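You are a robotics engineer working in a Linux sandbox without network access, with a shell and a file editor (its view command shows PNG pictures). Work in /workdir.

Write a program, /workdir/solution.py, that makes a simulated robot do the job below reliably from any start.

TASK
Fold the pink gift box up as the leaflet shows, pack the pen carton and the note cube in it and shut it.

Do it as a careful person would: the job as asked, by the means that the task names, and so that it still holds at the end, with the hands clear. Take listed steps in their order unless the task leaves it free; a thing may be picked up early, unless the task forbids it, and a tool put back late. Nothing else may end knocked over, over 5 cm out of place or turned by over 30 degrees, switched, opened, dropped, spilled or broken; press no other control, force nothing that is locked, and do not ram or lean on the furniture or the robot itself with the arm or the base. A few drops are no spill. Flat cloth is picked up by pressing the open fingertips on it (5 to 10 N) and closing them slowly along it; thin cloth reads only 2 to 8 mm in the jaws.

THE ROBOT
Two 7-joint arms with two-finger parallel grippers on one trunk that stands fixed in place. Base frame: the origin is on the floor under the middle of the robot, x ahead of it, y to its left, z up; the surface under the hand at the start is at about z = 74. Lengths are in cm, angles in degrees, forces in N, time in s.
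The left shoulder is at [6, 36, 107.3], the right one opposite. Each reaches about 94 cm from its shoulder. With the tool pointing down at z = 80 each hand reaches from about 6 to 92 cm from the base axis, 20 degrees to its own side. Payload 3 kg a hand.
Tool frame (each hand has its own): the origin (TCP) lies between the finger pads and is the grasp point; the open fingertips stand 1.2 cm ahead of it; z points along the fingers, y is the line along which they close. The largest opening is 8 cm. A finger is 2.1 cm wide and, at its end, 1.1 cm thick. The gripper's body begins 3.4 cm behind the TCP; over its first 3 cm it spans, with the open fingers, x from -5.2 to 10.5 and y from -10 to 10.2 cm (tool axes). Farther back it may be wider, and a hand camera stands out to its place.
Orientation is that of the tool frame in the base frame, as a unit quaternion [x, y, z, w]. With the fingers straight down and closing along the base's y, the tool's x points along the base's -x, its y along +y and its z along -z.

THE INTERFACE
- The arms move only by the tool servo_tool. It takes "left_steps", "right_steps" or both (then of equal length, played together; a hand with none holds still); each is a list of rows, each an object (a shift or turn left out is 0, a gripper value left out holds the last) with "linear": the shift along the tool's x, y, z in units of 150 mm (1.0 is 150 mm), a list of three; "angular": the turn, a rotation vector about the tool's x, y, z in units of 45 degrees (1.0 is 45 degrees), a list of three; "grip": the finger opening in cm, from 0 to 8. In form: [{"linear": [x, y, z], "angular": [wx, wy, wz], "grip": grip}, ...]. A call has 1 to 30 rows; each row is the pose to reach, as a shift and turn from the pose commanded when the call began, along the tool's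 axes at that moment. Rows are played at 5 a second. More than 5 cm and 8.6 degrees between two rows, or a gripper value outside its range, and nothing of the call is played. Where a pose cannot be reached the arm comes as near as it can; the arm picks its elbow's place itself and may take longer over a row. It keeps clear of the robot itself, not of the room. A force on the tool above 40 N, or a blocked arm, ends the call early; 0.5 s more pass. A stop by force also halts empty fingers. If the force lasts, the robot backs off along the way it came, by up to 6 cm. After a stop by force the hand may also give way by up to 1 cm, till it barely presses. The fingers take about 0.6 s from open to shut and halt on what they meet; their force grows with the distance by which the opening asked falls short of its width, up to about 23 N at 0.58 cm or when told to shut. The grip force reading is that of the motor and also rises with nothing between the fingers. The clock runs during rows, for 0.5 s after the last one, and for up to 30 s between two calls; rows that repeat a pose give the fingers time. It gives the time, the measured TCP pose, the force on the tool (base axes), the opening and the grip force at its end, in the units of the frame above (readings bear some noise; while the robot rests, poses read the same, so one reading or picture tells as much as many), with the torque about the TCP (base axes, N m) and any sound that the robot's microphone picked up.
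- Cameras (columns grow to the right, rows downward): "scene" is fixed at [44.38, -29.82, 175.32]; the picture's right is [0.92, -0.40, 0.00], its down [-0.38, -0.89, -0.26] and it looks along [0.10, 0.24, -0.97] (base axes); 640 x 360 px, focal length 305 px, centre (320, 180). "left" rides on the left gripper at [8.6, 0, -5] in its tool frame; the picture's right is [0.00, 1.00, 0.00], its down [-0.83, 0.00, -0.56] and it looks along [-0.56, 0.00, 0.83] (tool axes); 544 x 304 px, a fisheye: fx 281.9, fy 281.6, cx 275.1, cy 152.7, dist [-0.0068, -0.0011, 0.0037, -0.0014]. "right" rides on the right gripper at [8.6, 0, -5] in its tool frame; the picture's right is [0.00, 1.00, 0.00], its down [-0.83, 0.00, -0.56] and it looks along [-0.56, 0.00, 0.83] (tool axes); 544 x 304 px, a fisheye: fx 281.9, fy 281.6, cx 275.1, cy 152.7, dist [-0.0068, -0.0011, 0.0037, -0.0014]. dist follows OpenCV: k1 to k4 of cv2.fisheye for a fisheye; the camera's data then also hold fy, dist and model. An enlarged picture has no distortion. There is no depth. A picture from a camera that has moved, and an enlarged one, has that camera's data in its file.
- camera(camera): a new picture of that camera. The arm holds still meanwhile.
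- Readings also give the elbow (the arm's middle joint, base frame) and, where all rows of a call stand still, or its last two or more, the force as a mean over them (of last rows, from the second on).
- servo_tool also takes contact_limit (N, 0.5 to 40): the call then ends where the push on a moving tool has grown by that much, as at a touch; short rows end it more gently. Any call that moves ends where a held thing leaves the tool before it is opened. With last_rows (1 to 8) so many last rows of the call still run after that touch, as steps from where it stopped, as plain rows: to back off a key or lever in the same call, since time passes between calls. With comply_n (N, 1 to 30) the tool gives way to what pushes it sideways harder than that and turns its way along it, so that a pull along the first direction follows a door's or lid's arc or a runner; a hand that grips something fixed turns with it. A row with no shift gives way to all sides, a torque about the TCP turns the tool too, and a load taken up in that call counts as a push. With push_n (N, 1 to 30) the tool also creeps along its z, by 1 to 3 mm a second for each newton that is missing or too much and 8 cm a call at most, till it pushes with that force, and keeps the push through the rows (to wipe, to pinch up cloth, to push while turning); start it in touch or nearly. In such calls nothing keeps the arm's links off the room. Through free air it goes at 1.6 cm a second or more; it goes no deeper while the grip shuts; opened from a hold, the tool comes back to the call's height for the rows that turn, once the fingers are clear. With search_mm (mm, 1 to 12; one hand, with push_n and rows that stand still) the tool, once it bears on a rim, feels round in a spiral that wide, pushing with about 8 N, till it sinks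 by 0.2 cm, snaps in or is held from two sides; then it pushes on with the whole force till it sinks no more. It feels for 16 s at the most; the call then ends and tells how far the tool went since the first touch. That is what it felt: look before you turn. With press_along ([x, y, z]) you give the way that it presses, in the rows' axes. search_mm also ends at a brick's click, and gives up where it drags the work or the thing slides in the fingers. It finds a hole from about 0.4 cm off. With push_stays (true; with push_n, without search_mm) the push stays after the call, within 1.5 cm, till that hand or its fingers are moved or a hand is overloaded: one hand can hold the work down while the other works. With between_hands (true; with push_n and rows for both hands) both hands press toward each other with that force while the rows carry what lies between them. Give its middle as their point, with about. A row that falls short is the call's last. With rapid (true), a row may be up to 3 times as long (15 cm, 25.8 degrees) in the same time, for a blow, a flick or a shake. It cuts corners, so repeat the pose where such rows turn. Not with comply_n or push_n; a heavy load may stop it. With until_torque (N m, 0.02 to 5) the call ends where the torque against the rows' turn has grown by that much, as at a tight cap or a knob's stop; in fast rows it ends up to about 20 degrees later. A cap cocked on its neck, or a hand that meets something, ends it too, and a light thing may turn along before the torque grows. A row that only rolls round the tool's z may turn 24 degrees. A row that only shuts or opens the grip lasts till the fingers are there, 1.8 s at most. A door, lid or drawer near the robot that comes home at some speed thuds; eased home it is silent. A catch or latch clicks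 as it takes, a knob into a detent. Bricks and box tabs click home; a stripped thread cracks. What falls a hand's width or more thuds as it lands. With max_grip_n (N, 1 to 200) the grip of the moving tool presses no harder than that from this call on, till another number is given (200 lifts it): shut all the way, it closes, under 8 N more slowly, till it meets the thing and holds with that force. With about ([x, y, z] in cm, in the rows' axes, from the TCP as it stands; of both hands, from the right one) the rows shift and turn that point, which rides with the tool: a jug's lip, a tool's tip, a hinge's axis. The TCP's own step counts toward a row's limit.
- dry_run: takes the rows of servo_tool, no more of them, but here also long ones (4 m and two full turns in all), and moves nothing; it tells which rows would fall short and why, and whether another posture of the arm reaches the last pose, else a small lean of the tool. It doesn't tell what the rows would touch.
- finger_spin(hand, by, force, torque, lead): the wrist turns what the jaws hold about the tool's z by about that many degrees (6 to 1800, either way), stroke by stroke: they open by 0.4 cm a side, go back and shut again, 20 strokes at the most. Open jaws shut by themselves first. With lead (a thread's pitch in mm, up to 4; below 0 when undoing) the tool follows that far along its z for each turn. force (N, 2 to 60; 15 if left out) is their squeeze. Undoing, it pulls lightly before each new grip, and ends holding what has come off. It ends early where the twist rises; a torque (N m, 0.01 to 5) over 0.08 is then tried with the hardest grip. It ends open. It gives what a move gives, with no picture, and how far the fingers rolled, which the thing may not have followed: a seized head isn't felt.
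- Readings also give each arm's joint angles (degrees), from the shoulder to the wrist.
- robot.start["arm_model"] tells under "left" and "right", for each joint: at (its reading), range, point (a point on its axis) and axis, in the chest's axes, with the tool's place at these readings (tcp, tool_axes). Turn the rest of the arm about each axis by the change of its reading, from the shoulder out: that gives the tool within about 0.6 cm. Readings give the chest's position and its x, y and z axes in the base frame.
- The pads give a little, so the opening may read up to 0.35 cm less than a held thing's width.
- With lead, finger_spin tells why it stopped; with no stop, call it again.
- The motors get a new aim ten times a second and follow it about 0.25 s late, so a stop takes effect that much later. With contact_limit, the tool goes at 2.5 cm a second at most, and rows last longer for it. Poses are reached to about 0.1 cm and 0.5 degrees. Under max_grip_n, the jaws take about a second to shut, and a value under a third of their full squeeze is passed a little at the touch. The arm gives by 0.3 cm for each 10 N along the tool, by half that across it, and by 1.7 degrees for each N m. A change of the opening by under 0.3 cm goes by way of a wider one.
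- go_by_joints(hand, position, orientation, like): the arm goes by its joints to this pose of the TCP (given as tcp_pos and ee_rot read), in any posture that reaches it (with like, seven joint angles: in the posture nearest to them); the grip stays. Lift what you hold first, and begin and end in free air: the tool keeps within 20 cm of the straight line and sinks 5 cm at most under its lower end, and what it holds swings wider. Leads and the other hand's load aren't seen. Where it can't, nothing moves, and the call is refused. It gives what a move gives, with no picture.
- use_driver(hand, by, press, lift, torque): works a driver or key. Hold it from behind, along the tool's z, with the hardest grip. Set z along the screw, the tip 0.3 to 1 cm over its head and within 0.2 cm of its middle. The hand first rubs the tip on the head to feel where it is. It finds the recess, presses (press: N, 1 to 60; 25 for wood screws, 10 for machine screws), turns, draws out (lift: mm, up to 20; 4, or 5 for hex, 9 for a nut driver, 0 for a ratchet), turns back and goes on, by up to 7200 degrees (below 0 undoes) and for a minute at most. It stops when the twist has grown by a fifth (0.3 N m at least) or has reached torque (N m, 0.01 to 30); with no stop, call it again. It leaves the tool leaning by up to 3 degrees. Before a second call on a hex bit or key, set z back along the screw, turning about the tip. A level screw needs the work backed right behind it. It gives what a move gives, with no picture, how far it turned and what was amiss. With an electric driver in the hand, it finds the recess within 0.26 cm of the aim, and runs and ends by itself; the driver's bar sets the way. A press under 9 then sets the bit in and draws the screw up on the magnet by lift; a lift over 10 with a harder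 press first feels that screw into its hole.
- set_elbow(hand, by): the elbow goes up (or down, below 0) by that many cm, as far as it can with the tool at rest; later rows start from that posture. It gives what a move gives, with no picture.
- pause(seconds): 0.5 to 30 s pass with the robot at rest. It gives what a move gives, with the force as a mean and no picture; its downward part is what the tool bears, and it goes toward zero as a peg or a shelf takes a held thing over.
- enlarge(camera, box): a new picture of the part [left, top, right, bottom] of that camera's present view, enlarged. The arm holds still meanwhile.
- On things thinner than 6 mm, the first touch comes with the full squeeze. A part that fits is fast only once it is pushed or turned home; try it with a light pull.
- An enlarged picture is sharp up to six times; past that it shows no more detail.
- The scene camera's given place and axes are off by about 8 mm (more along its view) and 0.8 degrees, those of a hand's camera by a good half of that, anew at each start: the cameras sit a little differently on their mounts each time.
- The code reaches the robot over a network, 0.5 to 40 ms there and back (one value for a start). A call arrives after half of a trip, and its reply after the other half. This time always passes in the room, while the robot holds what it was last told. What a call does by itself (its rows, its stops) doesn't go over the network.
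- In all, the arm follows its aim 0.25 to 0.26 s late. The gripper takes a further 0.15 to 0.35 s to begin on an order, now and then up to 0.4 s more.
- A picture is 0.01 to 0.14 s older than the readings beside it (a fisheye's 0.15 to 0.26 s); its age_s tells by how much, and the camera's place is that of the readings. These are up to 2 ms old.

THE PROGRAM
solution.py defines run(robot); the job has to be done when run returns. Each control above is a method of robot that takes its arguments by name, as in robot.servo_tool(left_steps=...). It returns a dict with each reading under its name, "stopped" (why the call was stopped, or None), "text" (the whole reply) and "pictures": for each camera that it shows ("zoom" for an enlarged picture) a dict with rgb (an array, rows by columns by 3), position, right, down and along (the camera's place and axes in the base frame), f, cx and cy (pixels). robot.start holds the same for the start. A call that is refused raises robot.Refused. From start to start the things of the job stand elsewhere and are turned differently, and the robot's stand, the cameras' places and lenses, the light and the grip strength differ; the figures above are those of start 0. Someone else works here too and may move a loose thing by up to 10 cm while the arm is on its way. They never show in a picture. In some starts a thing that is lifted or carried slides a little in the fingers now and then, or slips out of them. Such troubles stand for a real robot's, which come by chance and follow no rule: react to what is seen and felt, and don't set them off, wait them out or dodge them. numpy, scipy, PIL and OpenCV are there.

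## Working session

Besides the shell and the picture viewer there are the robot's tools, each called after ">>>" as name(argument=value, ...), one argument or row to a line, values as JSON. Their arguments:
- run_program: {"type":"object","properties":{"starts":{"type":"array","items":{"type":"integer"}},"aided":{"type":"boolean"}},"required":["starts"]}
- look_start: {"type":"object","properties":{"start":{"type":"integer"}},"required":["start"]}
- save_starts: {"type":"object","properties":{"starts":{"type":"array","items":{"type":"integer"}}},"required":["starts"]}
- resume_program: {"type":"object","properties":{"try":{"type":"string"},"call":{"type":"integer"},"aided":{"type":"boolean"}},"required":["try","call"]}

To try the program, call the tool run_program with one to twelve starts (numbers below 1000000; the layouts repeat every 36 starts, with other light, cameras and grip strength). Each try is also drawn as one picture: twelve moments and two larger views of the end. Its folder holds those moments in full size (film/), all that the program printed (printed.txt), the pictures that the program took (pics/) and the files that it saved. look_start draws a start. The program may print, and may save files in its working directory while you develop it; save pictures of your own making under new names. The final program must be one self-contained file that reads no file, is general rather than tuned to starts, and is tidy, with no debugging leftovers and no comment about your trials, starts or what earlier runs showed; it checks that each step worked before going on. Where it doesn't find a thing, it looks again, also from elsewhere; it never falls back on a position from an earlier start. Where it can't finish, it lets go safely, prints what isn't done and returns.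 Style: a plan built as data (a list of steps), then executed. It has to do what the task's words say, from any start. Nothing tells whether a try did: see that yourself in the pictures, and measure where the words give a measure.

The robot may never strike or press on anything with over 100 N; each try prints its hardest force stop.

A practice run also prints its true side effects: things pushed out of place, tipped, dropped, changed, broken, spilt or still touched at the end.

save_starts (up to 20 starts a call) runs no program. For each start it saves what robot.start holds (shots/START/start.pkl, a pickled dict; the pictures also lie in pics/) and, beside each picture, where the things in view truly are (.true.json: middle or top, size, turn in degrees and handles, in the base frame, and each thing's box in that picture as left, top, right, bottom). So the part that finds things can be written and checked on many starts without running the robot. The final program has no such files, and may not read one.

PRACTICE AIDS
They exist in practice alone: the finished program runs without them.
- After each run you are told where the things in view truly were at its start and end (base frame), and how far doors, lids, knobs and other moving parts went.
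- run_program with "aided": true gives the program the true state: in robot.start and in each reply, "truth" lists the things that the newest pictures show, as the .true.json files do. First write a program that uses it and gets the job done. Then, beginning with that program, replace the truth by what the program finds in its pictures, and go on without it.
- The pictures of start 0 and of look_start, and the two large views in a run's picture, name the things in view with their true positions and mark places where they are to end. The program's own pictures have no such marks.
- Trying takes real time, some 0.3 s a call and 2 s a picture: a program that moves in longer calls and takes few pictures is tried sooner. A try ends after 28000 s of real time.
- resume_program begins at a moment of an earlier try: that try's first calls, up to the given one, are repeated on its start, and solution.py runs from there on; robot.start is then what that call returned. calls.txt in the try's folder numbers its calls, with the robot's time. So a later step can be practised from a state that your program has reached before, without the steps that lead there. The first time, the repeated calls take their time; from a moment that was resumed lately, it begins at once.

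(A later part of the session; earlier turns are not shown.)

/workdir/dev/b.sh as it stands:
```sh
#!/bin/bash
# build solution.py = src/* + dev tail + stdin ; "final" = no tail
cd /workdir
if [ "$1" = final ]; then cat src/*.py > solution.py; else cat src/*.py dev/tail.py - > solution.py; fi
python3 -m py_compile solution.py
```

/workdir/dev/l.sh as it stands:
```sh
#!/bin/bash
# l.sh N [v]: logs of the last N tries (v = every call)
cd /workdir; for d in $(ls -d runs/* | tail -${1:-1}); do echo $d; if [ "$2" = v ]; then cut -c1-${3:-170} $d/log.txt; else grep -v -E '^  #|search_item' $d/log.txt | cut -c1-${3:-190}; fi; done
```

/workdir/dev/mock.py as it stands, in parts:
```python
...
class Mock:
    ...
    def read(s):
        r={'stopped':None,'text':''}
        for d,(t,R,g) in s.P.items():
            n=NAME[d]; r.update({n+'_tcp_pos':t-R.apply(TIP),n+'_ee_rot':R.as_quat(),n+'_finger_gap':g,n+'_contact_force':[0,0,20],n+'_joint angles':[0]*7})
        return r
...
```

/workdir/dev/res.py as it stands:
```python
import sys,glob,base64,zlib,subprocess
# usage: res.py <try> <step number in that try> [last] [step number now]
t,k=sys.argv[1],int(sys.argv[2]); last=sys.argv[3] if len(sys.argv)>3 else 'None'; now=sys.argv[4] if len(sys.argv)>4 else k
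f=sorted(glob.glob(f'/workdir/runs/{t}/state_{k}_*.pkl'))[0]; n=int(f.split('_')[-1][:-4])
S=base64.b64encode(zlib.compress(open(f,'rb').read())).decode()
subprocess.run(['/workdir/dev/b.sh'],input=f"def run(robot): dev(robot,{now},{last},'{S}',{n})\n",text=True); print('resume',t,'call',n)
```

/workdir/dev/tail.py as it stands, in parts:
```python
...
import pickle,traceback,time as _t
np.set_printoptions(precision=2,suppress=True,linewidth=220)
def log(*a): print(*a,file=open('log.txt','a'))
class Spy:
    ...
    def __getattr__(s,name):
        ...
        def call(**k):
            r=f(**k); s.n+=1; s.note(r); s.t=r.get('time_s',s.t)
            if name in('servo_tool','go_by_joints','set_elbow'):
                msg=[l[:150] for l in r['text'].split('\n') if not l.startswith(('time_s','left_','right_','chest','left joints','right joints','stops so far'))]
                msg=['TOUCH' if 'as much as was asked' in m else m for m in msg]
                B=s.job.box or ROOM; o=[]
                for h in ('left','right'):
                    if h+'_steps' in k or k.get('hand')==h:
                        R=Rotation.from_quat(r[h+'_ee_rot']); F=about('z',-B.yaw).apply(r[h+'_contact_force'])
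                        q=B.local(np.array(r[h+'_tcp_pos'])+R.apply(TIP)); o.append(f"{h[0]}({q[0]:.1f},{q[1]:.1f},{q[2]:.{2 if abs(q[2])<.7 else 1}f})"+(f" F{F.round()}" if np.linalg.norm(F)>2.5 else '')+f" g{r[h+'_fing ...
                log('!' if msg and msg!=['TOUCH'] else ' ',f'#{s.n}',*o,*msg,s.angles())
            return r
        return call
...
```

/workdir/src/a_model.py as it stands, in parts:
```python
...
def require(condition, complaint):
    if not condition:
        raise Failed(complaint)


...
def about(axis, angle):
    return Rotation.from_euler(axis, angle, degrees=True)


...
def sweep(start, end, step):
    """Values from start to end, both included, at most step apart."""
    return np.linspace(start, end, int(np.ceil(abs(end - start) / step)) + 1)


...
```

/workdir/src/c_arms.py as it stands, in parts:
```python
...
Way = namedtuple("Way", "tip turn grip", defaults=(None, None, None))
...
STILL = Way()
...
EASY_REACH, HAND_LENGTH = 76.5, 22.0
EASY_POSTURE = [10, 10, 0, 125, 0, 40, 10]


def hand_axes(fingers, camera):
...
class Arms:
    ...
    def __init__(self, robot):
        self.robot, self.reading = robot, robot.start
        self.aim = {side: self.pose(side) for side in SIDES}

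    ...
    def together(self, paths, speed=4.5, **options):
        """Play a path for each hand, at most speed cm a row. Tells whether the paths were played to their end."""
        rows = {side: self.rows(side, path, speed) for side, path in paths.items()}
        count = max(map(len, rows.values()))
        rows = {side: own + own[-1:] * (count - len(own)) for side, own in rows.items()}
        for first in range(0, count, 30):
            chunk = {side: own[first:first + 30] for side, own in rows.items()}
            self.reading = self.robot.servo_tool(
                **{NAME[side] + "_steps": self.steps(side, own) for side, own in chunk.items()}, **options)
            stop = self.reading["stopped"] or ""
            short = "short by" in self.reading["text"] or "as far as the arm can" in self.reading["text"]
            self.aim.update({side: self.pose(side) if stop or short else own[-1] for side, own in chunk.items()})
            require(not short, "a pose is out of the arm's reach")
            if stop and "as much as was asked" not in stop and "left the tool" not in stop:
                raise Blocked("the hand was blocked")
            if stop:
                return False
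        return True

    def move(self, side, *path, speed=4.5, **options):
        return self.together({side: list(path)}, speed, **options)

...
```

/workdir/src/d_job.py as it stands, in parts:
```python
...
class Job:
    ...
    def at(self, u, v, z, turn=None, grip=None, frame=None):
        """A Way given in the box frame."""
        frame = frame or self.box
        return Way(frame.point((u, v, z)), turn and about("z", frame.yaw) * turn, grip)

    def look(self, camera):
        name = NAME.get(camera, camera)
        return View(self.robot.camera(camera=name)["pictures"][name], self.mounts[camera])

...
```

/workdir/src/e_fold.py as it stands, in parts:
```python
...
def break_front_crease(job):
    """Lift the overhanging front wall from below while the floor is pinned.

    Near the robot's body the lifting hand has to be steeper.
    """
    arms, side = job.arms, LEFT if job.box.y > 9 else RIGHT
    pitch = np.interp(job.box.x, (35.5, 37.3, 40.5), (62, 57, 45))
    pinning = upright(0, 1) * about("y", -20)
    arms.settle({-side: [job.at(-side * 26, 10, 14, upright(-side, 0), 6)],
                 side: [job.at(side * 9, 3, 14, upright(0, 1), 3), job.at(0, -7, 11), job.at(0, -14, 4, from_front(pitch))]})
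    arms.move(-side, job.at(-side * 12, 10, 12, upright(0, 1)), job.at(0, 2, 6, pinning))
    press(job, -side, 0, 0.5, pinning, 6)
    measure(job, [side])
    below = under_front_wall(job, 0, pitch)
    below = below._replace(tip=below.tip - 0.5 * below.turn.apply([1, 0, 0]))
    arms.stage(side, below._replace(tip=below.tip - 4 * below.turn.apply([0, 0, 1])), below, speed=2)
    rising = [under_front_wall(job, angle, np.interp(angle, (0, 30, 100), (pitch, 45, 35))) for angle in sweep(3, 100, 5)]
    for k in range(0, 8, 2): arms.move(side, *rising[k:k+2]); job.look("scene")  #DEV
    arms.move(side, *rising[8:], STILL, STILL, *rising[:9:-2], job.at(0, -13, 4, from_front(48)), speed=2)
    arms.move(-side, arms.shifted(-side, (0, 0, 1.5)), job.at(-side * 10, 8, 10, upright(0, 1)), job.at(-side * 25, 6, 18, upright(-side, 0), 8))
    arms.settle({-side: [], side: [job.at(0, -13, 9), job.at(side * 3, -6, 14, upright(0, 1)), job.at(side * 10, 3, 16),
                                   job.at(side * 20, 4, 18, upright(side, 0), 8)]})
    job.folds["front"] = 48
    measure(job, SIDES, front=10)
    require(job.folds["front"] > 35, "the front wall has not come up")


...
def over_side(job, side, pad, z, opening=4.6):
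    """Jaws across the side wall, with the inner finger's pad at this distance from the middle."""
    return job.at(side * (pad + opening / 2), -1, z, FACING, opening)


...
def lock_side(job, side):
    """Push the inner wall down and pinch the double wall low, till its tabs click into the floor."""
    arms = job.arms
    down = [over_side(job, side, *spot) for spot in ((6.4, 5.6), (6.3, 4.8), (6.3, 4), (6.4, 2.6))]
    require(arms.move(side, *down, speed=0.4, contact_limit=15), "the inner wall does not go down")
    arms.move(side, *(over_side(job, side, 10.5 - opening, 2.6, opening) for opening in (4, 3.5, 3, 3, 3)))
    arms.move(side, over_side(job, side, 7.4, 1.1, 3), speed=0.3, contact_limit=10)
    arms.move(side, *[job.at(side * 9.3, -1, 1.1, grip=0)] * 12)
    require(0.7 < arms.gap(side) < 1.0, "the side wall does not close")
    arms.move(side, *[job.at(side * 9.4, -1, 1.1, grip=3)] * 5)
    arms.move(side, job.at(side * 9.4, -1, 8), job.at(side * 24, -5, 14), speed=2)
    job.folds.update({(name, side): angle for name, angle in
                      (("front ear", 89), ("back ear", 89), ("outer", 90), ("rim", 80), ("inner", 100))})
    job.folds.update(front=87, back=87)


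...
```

View /workdir/runs/061_start30/film.png

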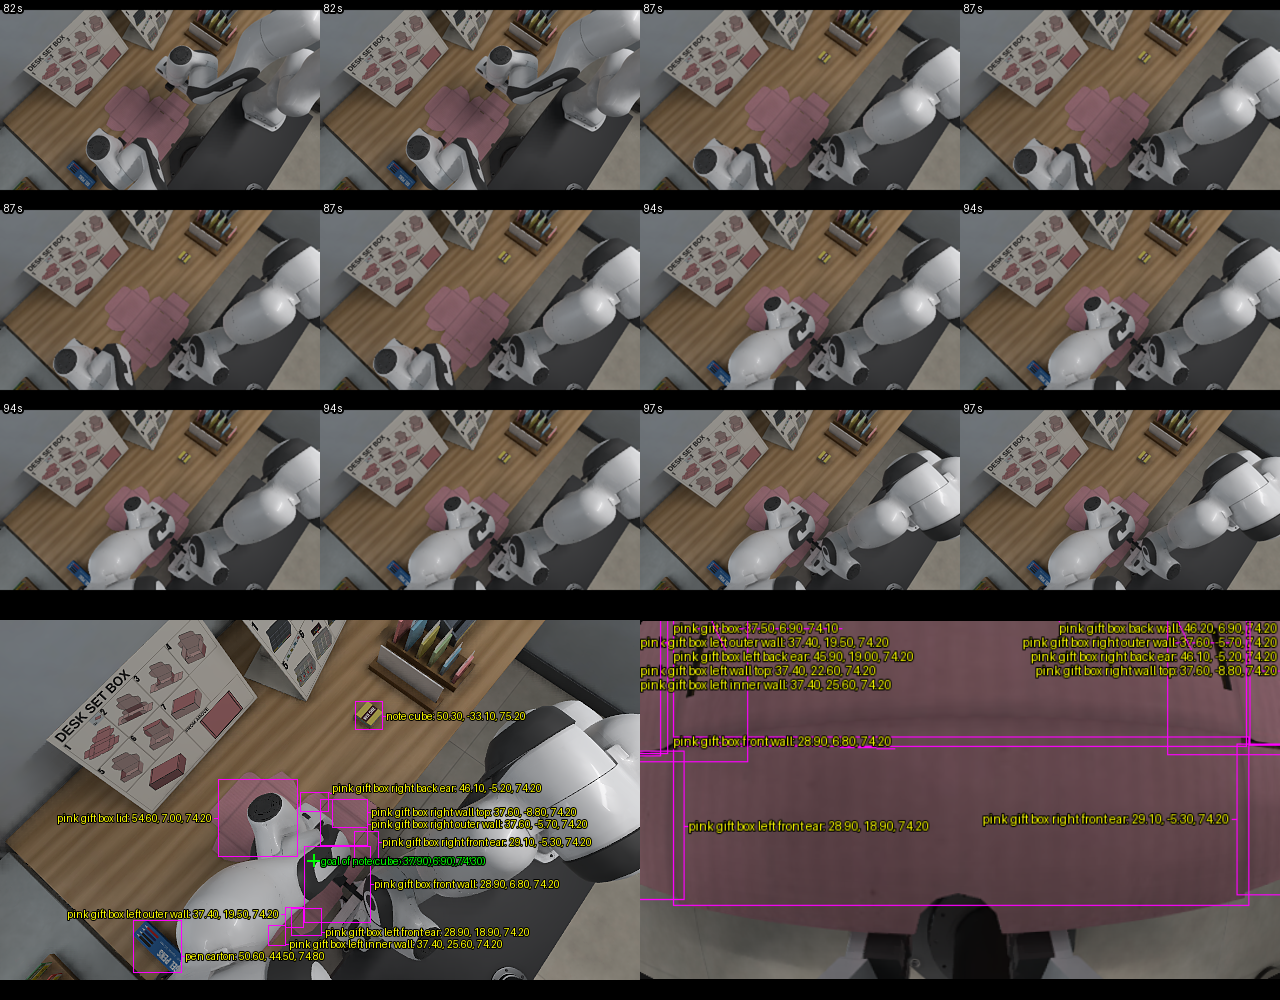

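```bash
cd /workdir; tail -3 runs/061_start30/calls.txt | cut -c1-300; ls runs/061_start30 runs/061_start30/pics; grep -l -i "desk set" shots/*/pics/*.json start0/pics/*.json 2>/dev/null | head -3; grep -i -h "desk set" runs/*/printed.txt | head
```

```text
62 94.0 s camera
63 96.1 s servo_tool
64 97.3 s servo_tool
runs/061_start30:
calls.txt
film
film.png
log.txt
pics
printed.txt
solution.py
state_4_57.pkl

runs/061_start30/pics:
070_right.json
070_right.png
077_right.json
077_right.png
```

```bash
cd /workdir; python3 - <<'E'
p='dev/tail.py'; s=open(p).read()
s=s.replace("""if msg and msg!=['TOUCH'] else ''))
""","""if msg and msg!=['TOUCH'] else ''))
                    elif np.linalg.norm(r[h+'_contact_force'])>4: o.append(f"[{h[0]}F{about('z',-B.yaw).apply(r[h+'_contact_force']).round()}]")
""")
s=s.replace("np.set_printoptions(precision=2,suppress=True,linewidth=220)","np.set_printoptions(precision=2,suppress=True,linewidth=220,formatter={'float_kind':lambda x:'%g'%(round(x,2)+0)})")
open(p,'w').write(s)
p='src/e_fold.py'; s=open(p).read()
s=s.replace("below = below._replace(tip=below.tip - 0.5 * below.turn.apply([1, 0, 0]))","below = below._replace(tip=below.tip - (0, 0, 1))")
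s=s.replace("""    for k in range(0, 8, 2): arms.move(side, *rising[k:k+2]); job.look("scene")  #DEV
""","""    for k in range(8): arms.move(side, rising[k], speed=0.25); job.look("scene")  #DEV
""")
s=s.replace("for angle in sweep(3, 100, 5)]","for angle in sweep(0, 100, 5)]")
open(p,'w').write(s)
E
python3 dev/res.py 059_start30 4 16
```

```text
resume 059_start30 call 57
```

>>> resume_program(
  try="059_start30",
  call=57,
  aided=true,
)

```text
start 30: the program ran to its end; ended at 323 s after 116 calls; force stops 0; side effects: none; picture: runs/062_start30/film.png
truly, at the start (base frame, cm): pink gift box middle [39.9, 9.7, 74.1], turned -99.0 degrees; pen carton middle [51.0, 39.9, 74.8], turned 87.0 degrees; pink gift box inside top [40.3, 9.6, 74.3], turned -99.0 degrees; note cube middle [50.2, -28.3, 75.2], turned -79.0 degrees; pink gift box left inner wall middle [42.7, 28.2, 74.1], turned to 0.0 degrees (shut 90.0, open 0.0); pink gift box left wall top middle [42.2, 25.2, 74.1], turned to 0.0 degrees (shut 90.0, open 0.0); pink gift box right lid wing middle [55.4, -3.5, 74.1], turned to 0.0 degrees (shut 90.0, open 0.0); pink gift box left back ear middle [50.1, 20.4, 74.1], turned to 0.0 degrees (shut 90.0, open 0.0); pink gift box left outer wall middle [41.8, 22.2, 74.1], turned to -0.0 degrees (shut 90.0, open 0.0); pink gift box right back ear middle [46.5, -3.5, 74.1], turned to 0.0 degrees (shut 90.0, open 0.0); pink gift box left lid wing middle [58.6, 17.7, 74.1], turned to 0.0 degrees (shut 90.0, open 0.0); pink gift box left front ear middle [33.3, 22.9, 74.1], turned to -0.0 degrees (shut 90.0, open 0.0); pink gift box right inner wall middle [37.1, -8.8, 74.1], turned to 0.0 degrees (shut 90.0, open 0.0); pink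 gift box right wall top middle [37.6, -5.8, 74.1], turned to 0.0 degrees (shut 90.0, open 0.0); pink gift box right outer wall middle [38.0, -2.8, 74.1], turned to -0.0 degrees (shut 90.0, open 0.0); pink gift box lid middle [56.9, 7.1, 74.1], turned to -0.0 degrees (shut 90.0, open 0.0)
truly, at the end (base frame, cm): pink gift box middle [48.2, 5.6, 74.1], turned -92.0 degrees; pen carton middle [50.6, 44.5, 74.8], turned 0.0 degrees; pink gift box inside top [48.6, 5.6, 74.3], turned -92.0 degrees; note cube middle [50.3, -33.1, 75.2], turned -90.0 degrees; pink gift box left lid wing middle [54.0, 16.2, 85.5], turned to -0.5 degrees (shut 90.0, open 0.0); pink gift box left wall top middle [48.5, 15.1, 79.8], turned to 69.6 degrees (shut 90.0, open 0.0); pink gift box left front ear middle [45.0, 15.3, 76.9], turned to 89.5 degrees (shut 90.0, open 0.0); pink gift box left outer wall middle [48.5, 15.5, 76.9], turned to 89.8 degrees (shut 90.0, open 0.0); pink gift box left inner wall middle [48.4, 14.8, 77.2], turned to 108.6 degrees (shut 90.0, open 0.0); pink gift box left back ear middle [51.7, 15.0, 76.7], turned to 89.6 degrees (shut 90.0, open 0.0); pink gift box right lid wing middle [53.3, -5.2, 85.5], turned to 0.2 degrees (shut 90.0, open 0.0); pink gift box tuck flap middle [53.2, 5.5, 93.5], turned to 1.4 degrees (shut 90.0, open 0.0); pink gift box lid middle [53.6, 5.5, 85.4], turned to 1.5 degrees (shut 90.0, open 0.0); pink gift box front wall middle [42.1, 5.8, 76.9], turned to 86.3 degrees (shut 90.0, open 0.0); pink gift box right back ear middle [53.6, -6.6, 76.8], turned to -1.0 degrees (shut 90.0, open 0.0); pink gift box right inner wall middle [47.6, -13.1, 74.2], turned to 0.2 degrees (shut 90.0, open 0.0)
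truly, parts that move: pink gift box left inner wall turns from 90 (shut) to 0 (open) degrees: 0 at the start, 0 to 110.3 on the way, 108.6 at the end; pink gift box left wall top turns from 90 (shut) to 0 (open) degrees: 0 at the start, 0 to 98.2 on the way, 69.6 at the end; pink gift box right lid wing turns from 90 (shut) to 0 (open) degrees: 0 at the start, 0 to 0.2 on the way, 0.2 at the end; pink gift box left back ear turns from 90 (shut) to 0 (open) degrees: 0 at the start, -1.2 to 109.2 on the way, 89.6 at the end; pink gift box left outer wall turns from 90 (shut) to 0 (open) degrees: -0 at the start, -0 to 90.1 on the way, 89.8 at the end; pink gift box right back ear turns from 90 (shut) to 0 (open) degrees: 0 at the start, -5 to 0.2 on the way, -1 at the end; pink gift box left lid wing turns from 90 (shut) to 0 (open) degrees: 0 at the start, -0.5 to 0.8 on the way, -0.5 at the end; pink gift box left front ear turns from 90 (shut) to 0 (open) degrees: -0 at the start, -11 to 115.1 on the way, 89.5 at the end
```

```bash
cd /workdir; dev/l.sh 1 v 260
```

```text
runs/062_start30
== 4 lift the front wall after call 57 t=0 box(37.4, 6.9, -90.0, 0) 
  #58 l(-25.9,9.7,14.1) g5.93 r(0.0,-14.0,4.1) g3.0 
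  #59 l(0.0,2.0,5.9) g5.93 
  #60 l(-0.0,0.7,1.6) g5.93 
  #61 l(0.0,0.6,0.60) F[-4 -4 21] g5.93 
    fit_box [37.3 6.9 -89.7] err [-0.1 0 0.3] share 0.81 {}
  #63 [lF[-3 -4 21]] r(0.1,-11.5,-2.6) g3.0 
  #64 [lF[-4 -3 20]] r(-0.0,-11.7,-1.6) g3.0 
  #66 [lF[-4 -3 23]] r(-0.0,-11.7,-1.2) F[1 -3 0] g3.02 
  #68 [lF[-2 -3 22]] r(-0.1,-11.5,-0.69) F[0 -4 -1] g2.99 fw=6
  #70 [lF[-4 -4 22]] r(-0.1,-11.4,-0.24) F[1 -3 -3] g2.99 fw=11
  #72 [lF[-2 -1 21]] r(-0.1,-11.2,0.17) F[-1 -3 -4] g2.99 fw=16
  #74 [lF[-4 -2 20]] r(-0.1,-11.0,0.64) F[1 -3 -5] g2.99 fw=21
  #76 [lF[-3 -1 21]] r(-0.1,-10.8,1.1) F[1 -4 -4] g2.99 fw=26
  #78 [lF[-3 -1 20]] r(-0.1,-10.5,1.6) F[0 -4 -4] g2.99 fw=32
  #80 [lF[-5 -1 20]] r(0.0,-13.2,4.0) g2.99 fw=45
  #81 l(-24.9,5.9,17.9) g7.94 
  #82 l(-24.9,5.9,17.9) g7.94 r(20.0,3.9,18.0) g7.99 
    fit_box [37.4 6.9 -89.9] err [-0.1 0 0.1] share 0.85 {'front': 47}
== 5 carry the box onto the table after call 84 t=119.6 box(37.5, 6.9, -90.0, 0) 
  #86 r(7.3,-10.4,6.5) g4.01 
  #87 r(7.6,-7.2,2.2) g4.01 
  #88 r(7.6,-7.2,2.4) F[2 0 8] g0.26 fw=54
  #89 r(7.6,-7.0,2.5) F[0 0 4] g0.26 fw=61
  #90 r(7.6,-7.0,2.5) F[0 -2 4] g0.26 
  #91 r(7.6,-7.1,2.5) F[0 -1 7] g0.26 box(41.6, 6.0, -90.0, 0) 
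== 6 bend the back crease after call 91 t=130.1 box(41.6, 6.0, -90.0, 0) fw=61
  #93 l(-8.1,9.0,6.1) g0.02 [rF[-1 -2 7]] 
  #94 l(-8.2,9.0,1.8) g0.02 [rF[-1 -2 5]] 
  #95 l(-8.1,9.1,0.57) F[-3 -3 11] g0.02 [rF[-3 -1 5]] 
  #96 [lF[-2 2 10]] r(7.5,-5.0,7.8) F[4 -1 2] g0.26 box(42.2, 6.1, -90.0, 24) bw=24 fw=58
  #97 l(-7.9,9.1,2.1) g0.02 
  #98 l(-17.9,0.3,20.1) g8.01 
  #99 r(7.6,-7.1,2.5) F[1 0 4] g0.26 box(41.7, 5.9, -90.0, 0) bw=21 fw=61
    fit_box [41.6 5.9 -90.3] err [-0.1 0 -0.3] share 0.79 {'back': 21}
== 7 stand the front wall up after call 100 t=148.4 box(41.7, 5.9, -90.0, 0) bw=21 fw=61 low=1
  #102 r(7.5,-4.6,2.6) F[2 1 9] g0.26 fw=120
  #103 l(-7.4,-3.7,5.9) g0.0 [rF[0 2 10]] 
  #104 l(-7.5,-3.4,4.9) F[2 0 3] g0.0 [rF[0 2 9]] 
  #105 [lF[2 1 4]] r(7.5,-4.5,2.5) F[1 2 15] g0.26 
  #106 [lF[1 -1 4]] r(7.5,-4.5,2.6) g2.46 
  #107 r(7.4,-1.8,7.0) g2.46 
  #108 [lF[1 -1 4]] r(18.6,0.0,9.9) g6.96 
  #109 l(-7.5,-1.7,3.7) F[1 -1 11] g0.0 box(41.8, 5.9, -91.0, 0) fw=140 lfe=-6 rfe=-6
  #110 [lF[1 0 9]] r(18.4,0.9,1.6) g6.96 lfe=-10 rfe=-10
  #111 [lF[2 1 8]] r(18.5,1.0,0.46) F[0 -7 23] g6.95 
  #113 l(-7.6,-6.8,10.5) g0.0 [rF[2 -4 22]] fw=83 lfe=-1 rfe=-1
== 8 stand the back wall up after call 113 t=184.4 box(41.8, 5.9, -91.0, 0) fw=83 lfe=-1 rfe=-1
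  #115 l(-2.9,29.1,14.2) g0.0 [rF[0 -5 24]] 
  #116 l(-3.0,29.2,5.1) g0.0 [rF[3 -5 24]] 
  #117 l(-3.0,-10.0,11.0) g0.0 [rF[3 -7 26]] box(41.8, 6.0, -90.0, 0) bw=137 l=15 rbe=-2 tf=2
  #119 l(-26.8,14.3,25.2) g0.0 [rF[2 -6 24]] bw=80 l=1
  #120 r(24.1,-3.9,16.0) g6.96 
  #121 l(-27.0,-4.8,24.3) g7.96 r(27.1,-4.9,23.8) g7.95 
  #122 r(27.1,-4.8,23.8) g7.95 
    fit_box [41.7 5.9 -90.5] err [-0.1 0 -0.5] share 0.97 {'front': 76, 'back': 78, 'lid': 4}
== 9 hold the box with the right hand after call 124 t=222.3 box(41.8, 5.9, -90.0, 0) lbe=-1 lfe=-1 llw=1 rbe=-1 rfe=-1
  #126 r(7.0,-7.8,7.8) g3.95 
  #127 r(7.0,-6.5,2.5) g3.95 
  #128 r(7.0,-6.4,2.5) g0.26 fw=76
  #129 r(7.0,-5.9,2.5) g0.26 box(41.8, 6.0, -91.0, 0) bw=77 fw=88
  #130 r(7.0,-5.9,2.5) g0.26 
  #131 r(7.0,-6.1,2.6) g0.26 box(48.4, 6.0, -90.0, 0) 
  #132 r(7.0,-6.0,2.5) F[0 0 8] g0.26 
    fit_box [48.4 6.1 -90] err [-0.1 0.1 0] share 0.69 {'back': 75, 'lid': 2}
== 10 fold the left ears in after call 133 t=236.5 box(48.5, 6.0, -90.0, 0) bw=76 fw=88 lbe=-1 lfe=-1 l=1 rbe=-1 rfe=-1
  #135 l(-19.4,-6.3,9.4) g2.99 [rF[0 -2 9]] 
  #136 l(-17.4,-6.5,1.5) g2.99 [rF[0 -2 6]] 
  #137 l(-11.6,-0.8,1.6) g3.0 [rF[1 0 8]] lfe=69
  #138 l(-13.4,4.6,1.6) g6.99 [rF[0 -1 7]] lfe=34
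  #139 l(-11.0,2.1,2.0) g2.01 [rF[1 0 6]] bw=80 lbe=76
  #140 l(-16.7,0.4,2.1) g8.0 [rF[1 -1 8]] lbe=38
  #141 l(-9.1,0.4,1.8) F[-6 2 0] g5.39 [rF[3 -2 8]] box(48.7, 5.9, -91.0, 0) lbe=109 lfe=115
  #143 l(-25.0,-3.5,4.1) g0.01 [rF[0 0 7]] box(48.5, 6.0, -90.0, 0) bw=77 lfe=66
== 11 raise the left side after call 143 t=262.6 box(48.5, 6.0, -90.0, 0) bw=77 fw=88 lfe=66 rbe=-1 rfe=-1
  #145 r(7.0,-6.7,2.5) F[0 0 3] g0.26 fw=73 lbe=62
  #146 r(6.9,-5.2,6.7) g0.26 box(48.8, 6.2, -90.0, 20) bw=74 fw=69
  #147 l(-24.0,-3.3,1.1) g0.01 
  #148 l(-21.2,-3.5,1.1) g0.01 
  #149 r(7.0,-6.6,2.6) F[4 -4 14] g0.23 box(48.5, 6.0, -90.0, 0) fw=73 liw=4 low=8 lwt=4
  #150 l(-24.2,-2.9,9.0) g0.01 [rF[0 0 10]] bw=67 liw=1 low=37 lwt=1
== 12 fold the left inner wall over after call 150 t=277.8 box(48.5, 6.0, -90.0, 0) bw=67 fw=73 lbe=62 lfe=66 liw=1 low=37 lwt=1 rbe=-1 rfe=-1
  #152 l(-28.0,-2.0,12.0) g4.63 [rF[1 -2 12]] 
  #153 l(-27.1,-1.0,11.1) g4.63 [rF[0 -1 10]] 
  #154 l(-14.3,-1.1,10.2) g4.59 [rF[0 -1 11]] lbe=87 lfe=88 liw=6 low=85 lwt=6
  #155 r(7.0,-6.0,2.7) F[2 -1 15] g0.23 fw=88 low=83
  #156 l(-8.9,-1.0,6.7) F[-1 0 3] g4.59 [rF[3 -1 15]] lbe=98 lfe=90 liw=37 low=90 lwt=46
== 13 hold the back wall upright after call 156 t=292.0 box(48.5, 6.0, -90.0, 0) bw=67 fw=88 lbe=98 lfe=90 liw=37 llw=1 low=90 lwt=46 rfe=-1
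  #158 r(7.0,-6.0,2.7) F[1 -1 7] g0.23 
  #159 r(7.0,-6.0,2.7) g3.94 liw=39
  #160 r(7.1,-6.1,8.1) g3.94 lbe=96
  #161 r(6.5,17.9,25.9) g0.0 lbe=91 liw=41 low=87
  #162 r(6.5,17.9,18.1) g0.0 box(48.6, 5.7, -90.0, 0) 
  #163 r(6.5,6.7,19.9) g0.0 bw=91 lbe=89 lwt=48 l=4
== 14 lock the left side after call 163 t=305.5 box(48.5, 5.7, -90.0, 0) bw=91 fw=87 lbe=89 lfe=89 liw=40 low=86 lwt=48 l=4 rbe=-1 tf=1
  #165 l(-8.7,-1.0,2.5) g4.62 box(48.3, 6.9, -92.0, 0) liw=36 low=89 lwt=97 l=2
  #166 l(-8.9,-1.0,2.4) g2.99 box(48.4, 6.5, -91.0, 0) liw=49
  #167 l(-8.9,-1.0,1.1) F[-2 0 4] g2.97 liw=58
  #168 l(-9.2,-1.0,1.4) F[-1 2 7] g0.85 box(48.5, 5.7, -90.0, 0) liw=110 lwt=70
  #169 l(-9.3,-1.0,1.3) F[2 -2 8] g2.99 
  #170 l(-23.9,-5.0,13.9) g2.99 box(48.2, 5.6, -92.0, 0) 
== 15 let go of the back wall after call 170 t=319.6 box(48.2, 5.6, -92.0, 0) bw=91 lbe=90 lfe=90 liw=109 low=90 lwt=70 l=2 rbe=-1 tf=1
  #172 r(27.1,4.0,25.8) g0.0 
== END 173 322.6 box(48.2, 5.6, -92.0, 0) fw=86 lbe=90 lfe=90 liw=109 low=90 lwt=70 l=2 rbe=-1 tf=1
```

```bash
cd /workdir; grep -h -i -B2 -A1 "click" runs/03[1-7]*/log.txt | cut -c1-330 | head -24; grep -i -c heard runs/062*/log.txt; sed -n 1,200p dev/lib0.py | grep -n -i "heard\|sound"
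```

```text
#1 l tip=[-5.29 -5.96  2.9 ] e=0.08 F=[-1.  -0.7 -1.9] g=0.26 heard: click, click
   box [42.8, 8.1, 74.9] -92.0 0 {'bw': 88.6, 'fw': 87.1, 'lfe': 89.5, 'liw': 98.8, 'low': 89.5, 'lwt': 80.4, 'rbe': -1.1, 'riw': 1.1, 'row': -4.4}
--
#4 r tip=[11.09  2.    2.44] e=0.14 F=[ 1.6 -3.1  2.5] g=0.0
   box [43.7, 11.5, 74.2] -88.0 0 {'fw': 88.1, 'lbe': 89.5, 'lfe': 89.5, 'liw': 99.4, 'low': 89.6, 'lwt': 79.7, 'rbe': 79.6, 'rfe': 91.9}
#5 r tip=[7.41 1.98 2.44] e=0.00 F=[ 0.4 -0.3  0.4] g=0.0 heard: click, click TOUCH
   box [43.3, 11.2, 74.2] -91.0 0 {'bw': 90.1, 'fw': 88.1, 'lbe': 89.5, 'lfe': 89.5, 'liw': 98.7, 'low': 89.6, 'lwt': 80.4, 'rbe': 132.6, 'rfe': 88.8}
--
#21 r tip=[ 9.21 -0.97  1.42] e=0.33 F=[-1.3 -1.   8. ] g=0.89
   box [43.1, 11.3, 74.3] -92.0 1 {'bw': 84.6, 'fw': 84.8, 'lbe': 89.5, 'lfe': 89.5, 'liw': 98.7, 'low': 89.5, 'lwt': 80.5, 'rbe': 89.9, 'rfe': 89.9, 'riw': 110.2, 'row': 90.4, 'rwt': 69.8}
#22 r tip=[ 9.37 -0.98  1.24] e=0.14 F=[-1.5  0.1  4.7] g=2.97 heard: click, click
   box [43.1, 11.4, 74.3] -92.0 1 {'bw': 84.6, 'fw': 84.8, 'lbe': 89.5, 'lfe': 89.5, 'liw': 98.7, 'low': 89.5, 'lwt': 80.5, 'rbe': 89.5, 'rfe': 89.5, 'riw': 98.5, 'row': 89.5, 'rwt': 80.7}
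0
```

```bash
cd /workdir; python3 - <<'E'
p='src/e_fold.py'; s=open(p).read()
old=s[s.index("    arms.move(side, *[job.at(side * 9.3, -1, 1.1, grip=0)] * 12)"):s.index("    arms.move(side, job.at(side * 9.4, -1, 8)")]
new='''    clicks = arms.clicks
    for squeeze, height in ((FULL_GRIP, 1.05), (6, 0.9), (4, 0.9), (9, 0.8)):
        arms.move(side, *[job.at(side * 9.3, -1, height, grip=0)] * 10, max_grip_n=squeeze)
        arms.move(side, *[job.at(side * 9.4, -1, height, grip=3)] * 5, max_grip_n=FULL_GRIP)
        if arms.clicks > clicks:
            break
    require(arms.clicks > clicks, "the tabs do not click home")
'''
s=s.replace(old,new)
s=s.replace("""    for k in range(8): arms.move(side, rising[k], speed=0.25); job.look("scene")  #DEV
    arms.move(side, *rising[8:], STILL""","""    arms.move(side, *rising[:5], speed=0.3)
    arms.move(side, *rising[5:], STILL""")
s=s.replace("Near the robot's body the lifting hand has to be steeper.","Near the robot's body the lifting hand has to be steeper. It meets the edge from straight below, so as not to wedge it.")
open(p,'w').write(s)
p='src/c_arms.py'; s=open(p).read()
s=s.replace("EASY_POSTURE = [10, 10, 0, 125, 0, 40, 10]\n","EASY_POSTURE = [10, 10, 0, 125, 0, 40, 10]\nFULL_GRIP = 200\n")
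s=s.replace("        self.robot, self.reading = robot, robot.start\n","        self.robot, self.reading, self.clicks = robot, robot.start, 0\n")
s=s.replace("""            stop = self.reading["stopped"] or ""
""","""            self.clicks += "heard: click" in self.reading["text"]
            stop = self.reading["stopped"] or ""
""")
open(p,'w').write(s)
E
python3 dev/res.py 062_start30 14 29
```

```text
resume 062_start30 call 163
```

>>> resume_program(
  try="062_start30",
  call=163,
  aided=true,
)

```text
start 30: the program ran to its end; ended at 312 s after 5 calls; force stops 1, the hardest at 40 N; side effects: desk set flap is still touched; desk set left side is still touched; desk set left roll is still touched; desk set left inner is still touched; picture: runs/063_start30/film.png
truly, at the start (base frame, cm): pink gift box middle [39.9, 9.7, 74.1], turned -99.0 degrees; pen carton middle [51.0, 39.9, 74.8], turned 87.0 degrees; pink gift box inside top [40.3, 9.6, 74.3], turned -99.0 degrees; note cube middle [50.2, -28.3, 75.2], turned -79.0 degrees; pink gift box left inner wall middle [42.7, 28.2, 74.1], turned to 0.0 degrees (shut 90.0, open 0.0); pink gift box left wall top middle [42.2, 25.2, 74.1], turned to 0.0 degrees (shut 90.0, open 0.0); pink gift box right lid wing middle [55.4, -3.5, 74.1], turned to 0.0 degrees (shut 90.0, open 0.0); pink gift box left back ear middle [50.1, 20.4, 74.1], turned to 0.0 degrees (shut 90.0, open 0.0); pink gift box left outer wall middle [41.8, 22.2, 74.1], turned to -0.0 degrees (shut 90.0, open 0.0); pink gift box right back ear middle [46.5, -3.5, 74.1], turned to 0.0 degrees (shut 90.0, open 0.0); pink gift box left lid wing middle [58.6, 17.7, 74.1], turned to 0.0 degrees (shut 90.0, open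 0.0); pink gift box left front ear middle [33.3, 22.9, 74.1], turned to -0.0 degrees (shut 90.0, open 0.0); pink gift box right inner wall middle [37.1, -8.8, 74.1], turned to 0.0 degrees (shut 90.0, open 0.0); pink gift box right wall top middle [37.6, -5.8, 74.1], turned to 0.0 degrees (shut 90.0, open 0.0); pink gift box right outer wall middle [38.0, -2.8, 74.1], turned to -0.0 degrees (shut 90.0, open 0.0); pink gift box lid middle [56.9, 7.1, 74.1], turned to -0.0 degrees (shut 90.0, open 0.0)
truly, at the end (base frame, cm): pink gift box middle [48.4, 5.8, 74.2], turned -90.0 degrees; pen carton middle [50.6, 44.5, 74.8], turned 0.0 degrees; pink gift box inside top [48.8, 5.8, 74.3], turned -90.0 degrees; note cube middle [50.3, -33.1, 75.2], turned -90.0 degrees; pink gift box left outer wall middle [48.5, 15.6, 76.9], turned to 90.0 degrees (shut 90.0, open 0.0); pink gift box left inner wall middle [48.5, 15.0, 77.2], turned to 110.3 degrees (shut 90.0, open 0.0); pink gift box left front ear middle [45.0, 15.3, 76.9], turned to 89.6 degrees (shut 90.0, open 0.0); pink gift box left wall top middle [48.5, 15.3, 79.8], turned to 69.8 degrees (shut 90.0, open 0.0); pink gift box left back ear middle [51.7, 15.3, 76.7], turned to 89.6 degrees (shut 90.0, open 0.0); pink gift box tuck flap middle [53.1, 5.8, 93.5], turned to 1.5 degrees (shut 90.0, open 0.0); pink gift box right lid wing middle [53.7, -5.0, 85.5], turned to 0.1 degrees (shut 90.0, open 0.0); pink gift box front wall middle [42.4, 5.8, 76.9], turned to 86.3 degrees (shut 90.0, open 0.0); pink gift box left lid wing middle [53.9, 16.5, 85.5], turned to -0.5 degrees (shut 90.0, open 0.0); pink gift box lid middle [53.8, 5.7, 85.4], turned to 2.9 degrees (shut 90.0, open 0.0); pink gift box back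 wall middle [54.3, 5.7, 76.9], turned to 91.4 degrees (shut 90.0, open 0.0); pink gift box right back ear middle [54.2, -6.4, 76.8], turned to -1.0 degrees (shut 90.0, open 0.0)
truly, parts that move: pink gift box left inner wall turns from 90 (shut) to 0 (open) degrees: 0 at the start, 0 to 110.3 on the way, 110.3 at the end; pink gift box left wall top turns from 90 (shut) to 0 (open) degrees: 0 at the start, 0 to 98 on the way, 69.8 at the end; pink gift box right lid wing turns from 90 (shut) to 0 (open) degrees: 0 at the start, 0 to 0.1 on the way, 0.1 at the end; pink gift box left back ear turns from 90 (shut) to 0 (open) degrees: 0 at the start, -1.2 to 107.6 on the way, 89.6 at the end; pink gift box left outer wall turns from 90 (shut) to 0 (open) degrees: -0 at the start, -0 to 90.1 on the way, 90 at the end; pink gift box right back ear turns from 90 (shut) to 0 (open) degrees: 0 at the start, -5 to 0.4 on the way, -1 at the end; pink gift box left lid wing turns from 90 (shut) to 0 (open) degrees: 0 at the start, -0.6 to 0.9 on the way, -0.5 at the end; pink gift box left front ear turns from 90 (shut) to 0 (open) degrees: -0 at the start, -11 to 112.8 on the way, 89.6 at the end
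FAILED lock the left side the hand was blocked
```

```bash
cd /workdir; dev/l.sh 1 v 260
```

```text
runs/063_start30
== 14 lock the left side after call 163 t=0 box(48.4, 5.6, -90.0, 0) bw=91 fw=87 lbe=89 lfe=89 liw=40 low=86 lwt=48 l=3 rbe=-1 tf=1
  #165 l(-8.7,-1.0,2.5) g4.58 box(48.2, 6.5, -91.0, 0) liw=57 lwt=81
  #166 l(-9.0,-1.1,2.5) g3.03 low=88 lwt=91
  #167 l(-8.9,-1.0,1.1) F[1 2 3] g3.0 low=90 lwt=98
! #168 l(-9.2,-0.9,1.4) F[-2 0 4] g0.87 J[ 12  25  11 142 -18  14  40] stopped in row 3 (left hand): the force on the tool passed its limit at 40 N (the readings are from after the stop); the commanded pose is now the mea box(48.4, 5.8, -90.0, 0) liw=110 lwt=7
FAILED 14 lock the left side Blocked('the hand was blocked') 
```

```bash
cd /workdir; python3 - <<'E'
p='src/e_fold.py'; s=open(p).read()
old=s[s.index("    arms.move(side, over_side(job, side, 7.4, 1.1, 3), speed=0.3, contact_limit=10)"):s.index("    require(arms.clicks > clicks")]
new='''    clicks = arms.clicks
    for squeeze in (5, 3, 8, 4):
        arms.move(side, over_side(job, side, 7.4, 1.5, 3), speed=0.4)
        arms.move(side, *[job.at(side * 9.3, -1, 1.5, grip=0)] * 10, max_grip_n=FULL_GRIP)
        arms.move(side, *[Way(grip=0)] * 3, job.at(side * 9.4, -1, 0.95), STILL, speed=0.15, max_grip_n=squeeze)
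        arms.move(side, *[Way(grip=3)] * 5, max_grip_n=FULL_GRIP)
        if arms.clicks > clicks:
            break
'''
s=s.replace(old,new)
open(p,'w').write(s)
E
python3 dev/res.py 062_start30 14 29
```

```text
resume 062_start30 call 163
```

>>> resume_program(
  try="062_start30",
  call=163,
  aided=true,
)

```text
start 30: the program ran to its end; ended at 378 s after 39 calls; force stops 0; side effects: desk set front is still touched; desk set right front ear is still touched; picture: runs/064_start30/film.png
truly, at the start (base frame, cm): pink gift box middle [39.9, 9.7, 74.1], turned -99.0 degrees; pen carton middle [51.0, 39.9, 74.8], turned 87.0 degrees; pink gift box inside top [40.3, 9.6, 74.3], turned -99.0 degrees; note cube middle [50.2, -28.3, 75.2], turned -79.0 degrees; pink gift box left inner wall middle [42.7, 28.2, 74.1], turned to 0.0 degrees (shut 90.0, open 0.0); pink gift box left wall top middle [42.2, 25.2, 74.1], turned to 0.0 degrees (shut 90.0, open 0.0); pink gift box right lid wing middle [55.4, -3.5, 74.1], turned to 0.0 degrees (shut 90.0, open 0.0); pink gift box left back ear middle [50.1, 20.4, 74.1], turned to 0.0 degrees (shut 90.0, open 0.0); pink gift box left outer wall middle [41.8, 22.2, 74.1], turned to -0.0 degrees (shut 90.0, open 0.0); pink gift box right back ear middle [46.5, -3.5, 74.1], turned to 0.0 degrees (shut 90.0, open 0.0); pink gift box left lid wing middle [58.6, 17.7, 74.1], turned to 0.0 degrees (shut 90.0, open 0.0); pink gift box left front ear middle [33.3, 22.9, 74.1], turned to -0.0 degrees (shut 90.0, open 0.0); pink gift box right inner wall middle [37.1, -8.8, 74.1], turned to 0.0 degrees (shut 90.0, open 0.0); pink gift box right wall top middle [37.6, -5.8, 74.1], turned to 0.0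 degrees (shut 90.0, open 0.0); pink gift box right outer wall middle [38.0, -2.8, 74.1], turned to -0.0 degrees (shut 90.0, open 0.0); pink gift box lid middle [56.9, 7.1, 74.1], turned to -0.0 degrees (shut 90.0, open 0.0)
truly, at the end (base frame, cm): pink gift box middle [48.6, 6.0, 74.2], turned -90.0 degrees; pen carton middle [50.6, 44.5, 74.8], turned 0.0 degrees; pink gift box inside top [49.0, 6.0, 74.3], turned -90.0 degrees; note cube middle [50.3, -33.1, 75.2], turned -90.0 degrees; pink gift box right front ear middle [44.2, -1.5, 76.8], turned to 140.3 degrees (shut 90.0, open 0.0); pink gift box left front ear middle [45.2, 15.5, 76.9], turned to 89.5 degrees (shut 90.0, open 0.0); pink gift box right outer wall middle [48.6, -6.6, 74.2], turned to 0.3 degrees (shut 90.0, open 0.0); pink gift box left inner wall middle [48.6, 15.1, 77.1], turned to 98.6 degrees (shut 90.0, open 0.0); pink gift box right back ear middle [52.3, -5.0, 76.7], turned to 55.0 degrees (shut 90.0, open 0.0); pink gift box left outer wall middle [48.6, 15.8, 76.9], turned to 89.6 degrees (shut 90.0, open 0.0); pink gift box left wall top middle [48.6, 15.5, 79.7], turned to 80.6 degrees (shut 90.0, open 0.0); pink gift box front wall middle [42.6, 6.0, 76.9], turned to 87.9 degrees (shut 90.0, open 0.0); pink gift box right wall top middle [48.6, -9.7, 74.2], turned to -0.3 degrees (shut 90.0, open 0.0); pink gift box right inner wall middle [48.6, -12.8, 74.2], turned to 0.2 degrees (shut 90.0, open 0.0); pink gift box right lid wing middle [54.1, -4.8, 85.6], turned to 0.7 degrees (shut 90.0, open 0.0); pink gift box back wall middle [54.4, 5.9, 76.9], turned to 91.3 degrees (shut 90.0, open 0.0)
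truly, parts that move: pink gift box left inner wall turns from 90 (shut) to 0 (open) degrees: 0 at the start, 0 to 111.2 on the way, 98.6 at the end; pink gift box left wall top turns from 90 (shut) to 0 (open) degrees: 0 at the start, 0 to 98 on the way, 80.6 at the end; pink gift box right lid wing turns from 90 (shut) to 0 (open) degrees: 0 at the start, 0 to 1.1 on the way, 0.7 at the end; pink gift box left back ear turns from 90 (shut) to 0 (open) degrees: 0 at the start, 0 to 0 on the way, 0 at the end; pink gift box left outer wall turns from 90 (shut) to 0 (open) degrees: -0 at the start, -0 to 90 on the way, 89.6 at the end; pink gift box right back ear turns from 90 (shut) to 0 (open) degrees: 0 at the start, -1.3 to 97.4 on the way, 55 at the end; pink gift box left lid wing turns from 90 (shut) to 0 (open) degrees: 0 at the start, -0.6 to 0 on the way, -0.5 at the end; pink gift box left front ear turns from 90 (shut) to 0 (open) degrees: -0 at the start, -0 to 89.6 on the way, 89.5 at the end
FAILED press the right ears home a pose is out of the arm's reach
```

```bash
cd /workdir; dev/l.sh 1 v 260
```

```text
runs/064_start30
== 14 lock the left side after call 163 t=0 box(48.4, 5.6, -90.0, 0) bw=91 fw=87 lfe=89 liw=40 low=86 lwt=48 l=3 rbe=-1 rfe=-1 tf=1
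  #165 l(-8.7,-1.0,2.5) g4.58 box(48.2, 6.5, -91.0, 0) liw=57 lwt=81
  #166 l(-9.0,-1.1,2.5) g3.03 low=88 lwt=91
  #167 l(-8.8,-1.0,1.4) g3.0 low=90 lwt=98
  #168 l(-9.3,-1.0,1.5) g0.86 box(48.3, 5.8, -90.0, 0) liw=111 lwt=69
! #169 l(-9.3,-1.0,1.2) F[2 -3 10] g0.96 J[ 13  25  10 142 -19  14  40] heard: click, click liw=100 lwt=80
  #170 l(-9.3,-1.0,1.3) g3.04 
  #171 l(-23.9,-5.1,13.9) g3.04 box(48.1, 5.7, -91.0, 0) 
== 15 let go of the back wall after call 171 t=321.8 box(48.1, 5.7, -91.0, 0) bw=91 fw=86 lfe=90 liw=99 low=90 lwt=81 l=2 rbe=-1 tf=1
  #173 r(26.9,4.1,25.8) g0.0 
== 16 look at the box after call 173 t=324.8 box(48.1, 5.7, -91.0, 0) bw=91 fw=86 lfe=90 liw=99 low=90 lwt=81 l=2 rbe=-1 tf=1
  #175 l(-26.8,-4.9,23.9) g8.02 r(27.0,-4.9,23.8) g7.99 
  #176 r(27.0,-4.9,23.8) g7.99 
    fit_box [48.2 5.7 -91.2] err [0.1 0 -0.2] share 0.95 {'front': 85, 'back': 90, 'lid': 3}
== 17 hold the box with the left hand after call 178 t=330.7 box(48.1, 5.7, -91.0, 0) lfe=90 liw=99 low=90 lwt=81 rbe=-1 rfe=-1 tf=1
  #180 l(-7.1,-6.8,8.0) g4.01 
  #181 l(-7.0,-6.1,2.5) g4.01 
  #182 l(-7.0,-6.1,2.5) g0.23 box(48.2, 5.7, -91.0, 1) 
  #183 l(-7.0,-6.0,2.6) g0.23 
  #184 l(-7.0,-6.0,2.6) g0.23 
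  #185 l(-7.0,-5.9,2.5) g0.23 box(48.6, 5.9, -90.0, 0) fw=88
  #186 l(-7.0,-5.9,2.5) F[2 0 8] g0.23 
    fit_box [48.6 5.9 -90.2] err [0 0 -0.2] share 0.87 {'back': 91, 'lid': 3}
== 18 fold the right ears in after call 187 t=343.4 box(48.6, 5.9, -90.0, 0) bw=91 fw=88 lfe=90 liw=99 low=90 lwt=81 l=1 rbe=-1 rfe=-1 tf=1
  #189 [lF[1 -2 11]] r(19.3,-6.2,9.6) g3.03 
  #190 [lF[1 -2 12]] r(17.6,-6.2,1.5) g3.03 
  #191 [lF[-1 0 11]] r(11.4,-0.9,2.0) g3.01 box(48.8, 6.1, -89.0, 0) rfe=69
  #192 [lF[1 0 11]] r(13.2,4.1,1.9) g7.02 box(48.6, 6.0, -90.0, 0) rfe=34
  #193 [lF[0 0 11]] r(10.7,1.3,2.0) g2.0 rbe=81
  #194 [lF[1 0 9]] r(16.3,0.1,2.3) g7.98 rbe=40
  #195 [lF[-1 0 10]] r(9.6,0.3,2.0) F[6 1 2] g5.37 box(48.7, 6.1, -89.0, 0) rbe=97 rfe=101
  #197 [lF[-1 -4 13]] r(24.8,-3.6,4.3) g0.0 box(48.6, 6.0, -90.0, 0) rfe=57
== 19 press the right ears home after call 197 t=369.7 box(48.6, 6.0, -90.0, 0) bw=91 fw=88 lfe=90 liw=99 low=90 lwt=81 l=1 rfe=57
  #199 [lF[-1 0 8]] r(25.9,-1.9,12.2) g0.0 
  #200 [lF[0 0 10]] r(14.8,-2.3,2.9) g0.0 rbe=55
  #201 [lF[0 -2 10]] r(11.1,-2.4,2.5) g0.0 rfe=107
! #202 [lF[0 -1 11]] r(9.6,-2.3,2.4) g0.0 J[ 53  28 -16 138 -30   4  70] right hand out of reach, approached as far as the arm can: row 5 (row 5: the arm would meet the other arm; short by 0.5 cm and 0.0 degrees) rfe=140
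FAILED 19 press the right ears home Failed("a pose is out of the arm's reach") 
```

```bash
cd /workdir; awk '/^def run/,0' runs/037*/solution.py | head -60 | cut -c1-220; grep -n "^def anchor\|^def fwp\|^def grab\|^def ear2\|^def overfold" -A8 runs/037*/solution.py | cut -c1-220 | head -60
```

```text
def run(robot):
    b=Bot(robot); sg=1; W,A=hands(sg); S=side(sg,45); T=Dt(15)
    ca=lambda: b.setbox([43,12.4,0],-92); cw=lambda: b.setbox([43.1,11.0,0],-92)
    b.cam('right'); cw()
    b.go(**{W:[b.pose((28,-3,12),side(1,70)),b.pose((26,-2,12),T),b.pose((15,-2.35,3),T),b.pose((11,-2.35,2.4),T)]}); b.angles()
    b.go(**{W:[b.pose((7.6,-2.35,2.4),T)]},v=.4,contact_limit=7); b.angles(); b.note(robot.pause(seconds=4))
    b.go(**{W:[b.pose((14,-2.35,2.4),T),b.pose((14,1.9,2.4),T),b.pose((11,1.9,2.4),T)]},v=2); b.angles()
    b.go(**{W:[b.pose((7,1.9,2.4),T)]},v=.4,contact_limit=7); b.angles(); b.note(robot.pause(seconds=4))
    b.go(**{W:[b.pose((14,1.9,2.4),T),b.pose((26,-2,12),T),b.pose((28,-3,12),side(1,70)),b.pose((25,-3.6,4),S)]}); b.angles()
    ca(); b.go(**{A:[anch(b,sg,a,th) for a,th in((87,0),(86,5),(85,10),(85,15),(85,20))]},say=False)
    cw(); b.go(**{W:[b.pose((sg*24,-3.5,4),S),b.pose((sg*24,-3.5,1.1),S),b.pose((sg*21.1,-3.5,1.1),S)]},v=1); b.angles()
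    ca(); b.go(**{A:[anch(b,sg,a,th,dz) for a,th,dz in((85,15,0),(85,10,0),(85,5,-.1),(85,0,-.2),(85,0,-.2))]}); b.cam(W); b.angles(); cw()
    for a0,a1 in ((16,28),(28,40),(40,56),(56,90)):
        r=b.go(**{W:[sarc(b,sg,a) for a in range(a0,a1,4)]}); b.angles()
    if b.T['right outer wall']['now']<60: return
    b.go(**{W:[sarc(b,sg,a) for a in [88,88,88]+list(range(80,35,-10))]+[b.pose((sg*24,-3,9),S)]},say=False)
    def E(a): c,s=cs(a); return dpose(b,sg,9.83+11.5*c+1.25,.15+11.5*s-1.3,v=-1)
    b.go(**{W:[b.pose((sg*27,0,11),D,g=4.6),E(25)]+[E(a) for a in range(30,86,5)]}); b.angles()
    b.go(**{W:[dpose(b,sg,*x,v=-1) for x in((10.85,10.3),(9.3,10),(7.9,9.1),(7,7.8),(6.7,6.8))]},v=.6); b.angles()
    lock2(b,sg); b.cam(A)
197:def grab(b,sg,a0,a1):
198-    W,A=hands(sg)
199-    b.go(**{A:[anch(b,sg,a0,r=10,g=5),anch(b,sg,a0)]},v=3); b.go(**{A:[anch(b,sg,a0,g=0)]*4}); b.go(**{A:[anch(b,sg,a,dz=-.3) for a in np.linspace(a0,a1,5)]}); b.angles()
200-def ears(b,sg,bw=76):
201-    W,A=hands(sg)
202-    p=earpose(b,sg,-1,-25,88,4.4)
203-    b.go(**{W:[(p[0]+b.B.apply([sg*6,0,8]),p[1],4.4),(p[0]+b.B.apply([sg*4,0,0]),p[1]),p]}); b.J(W)
204-    b.go(**{W:[earpose(b,sg,-1,e,88,4.4) for e in range(-20,71,10)]+[earpose(b,sg,-1,e,88,g) for e,g in((80,3.5),(90,3),(100,2.5),(110,2.5),(120,2.5),(125,2.5),(125,2.5))]}); b.angles()
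205-    p=earpose(b,sg,1,-25,bw,7)
```

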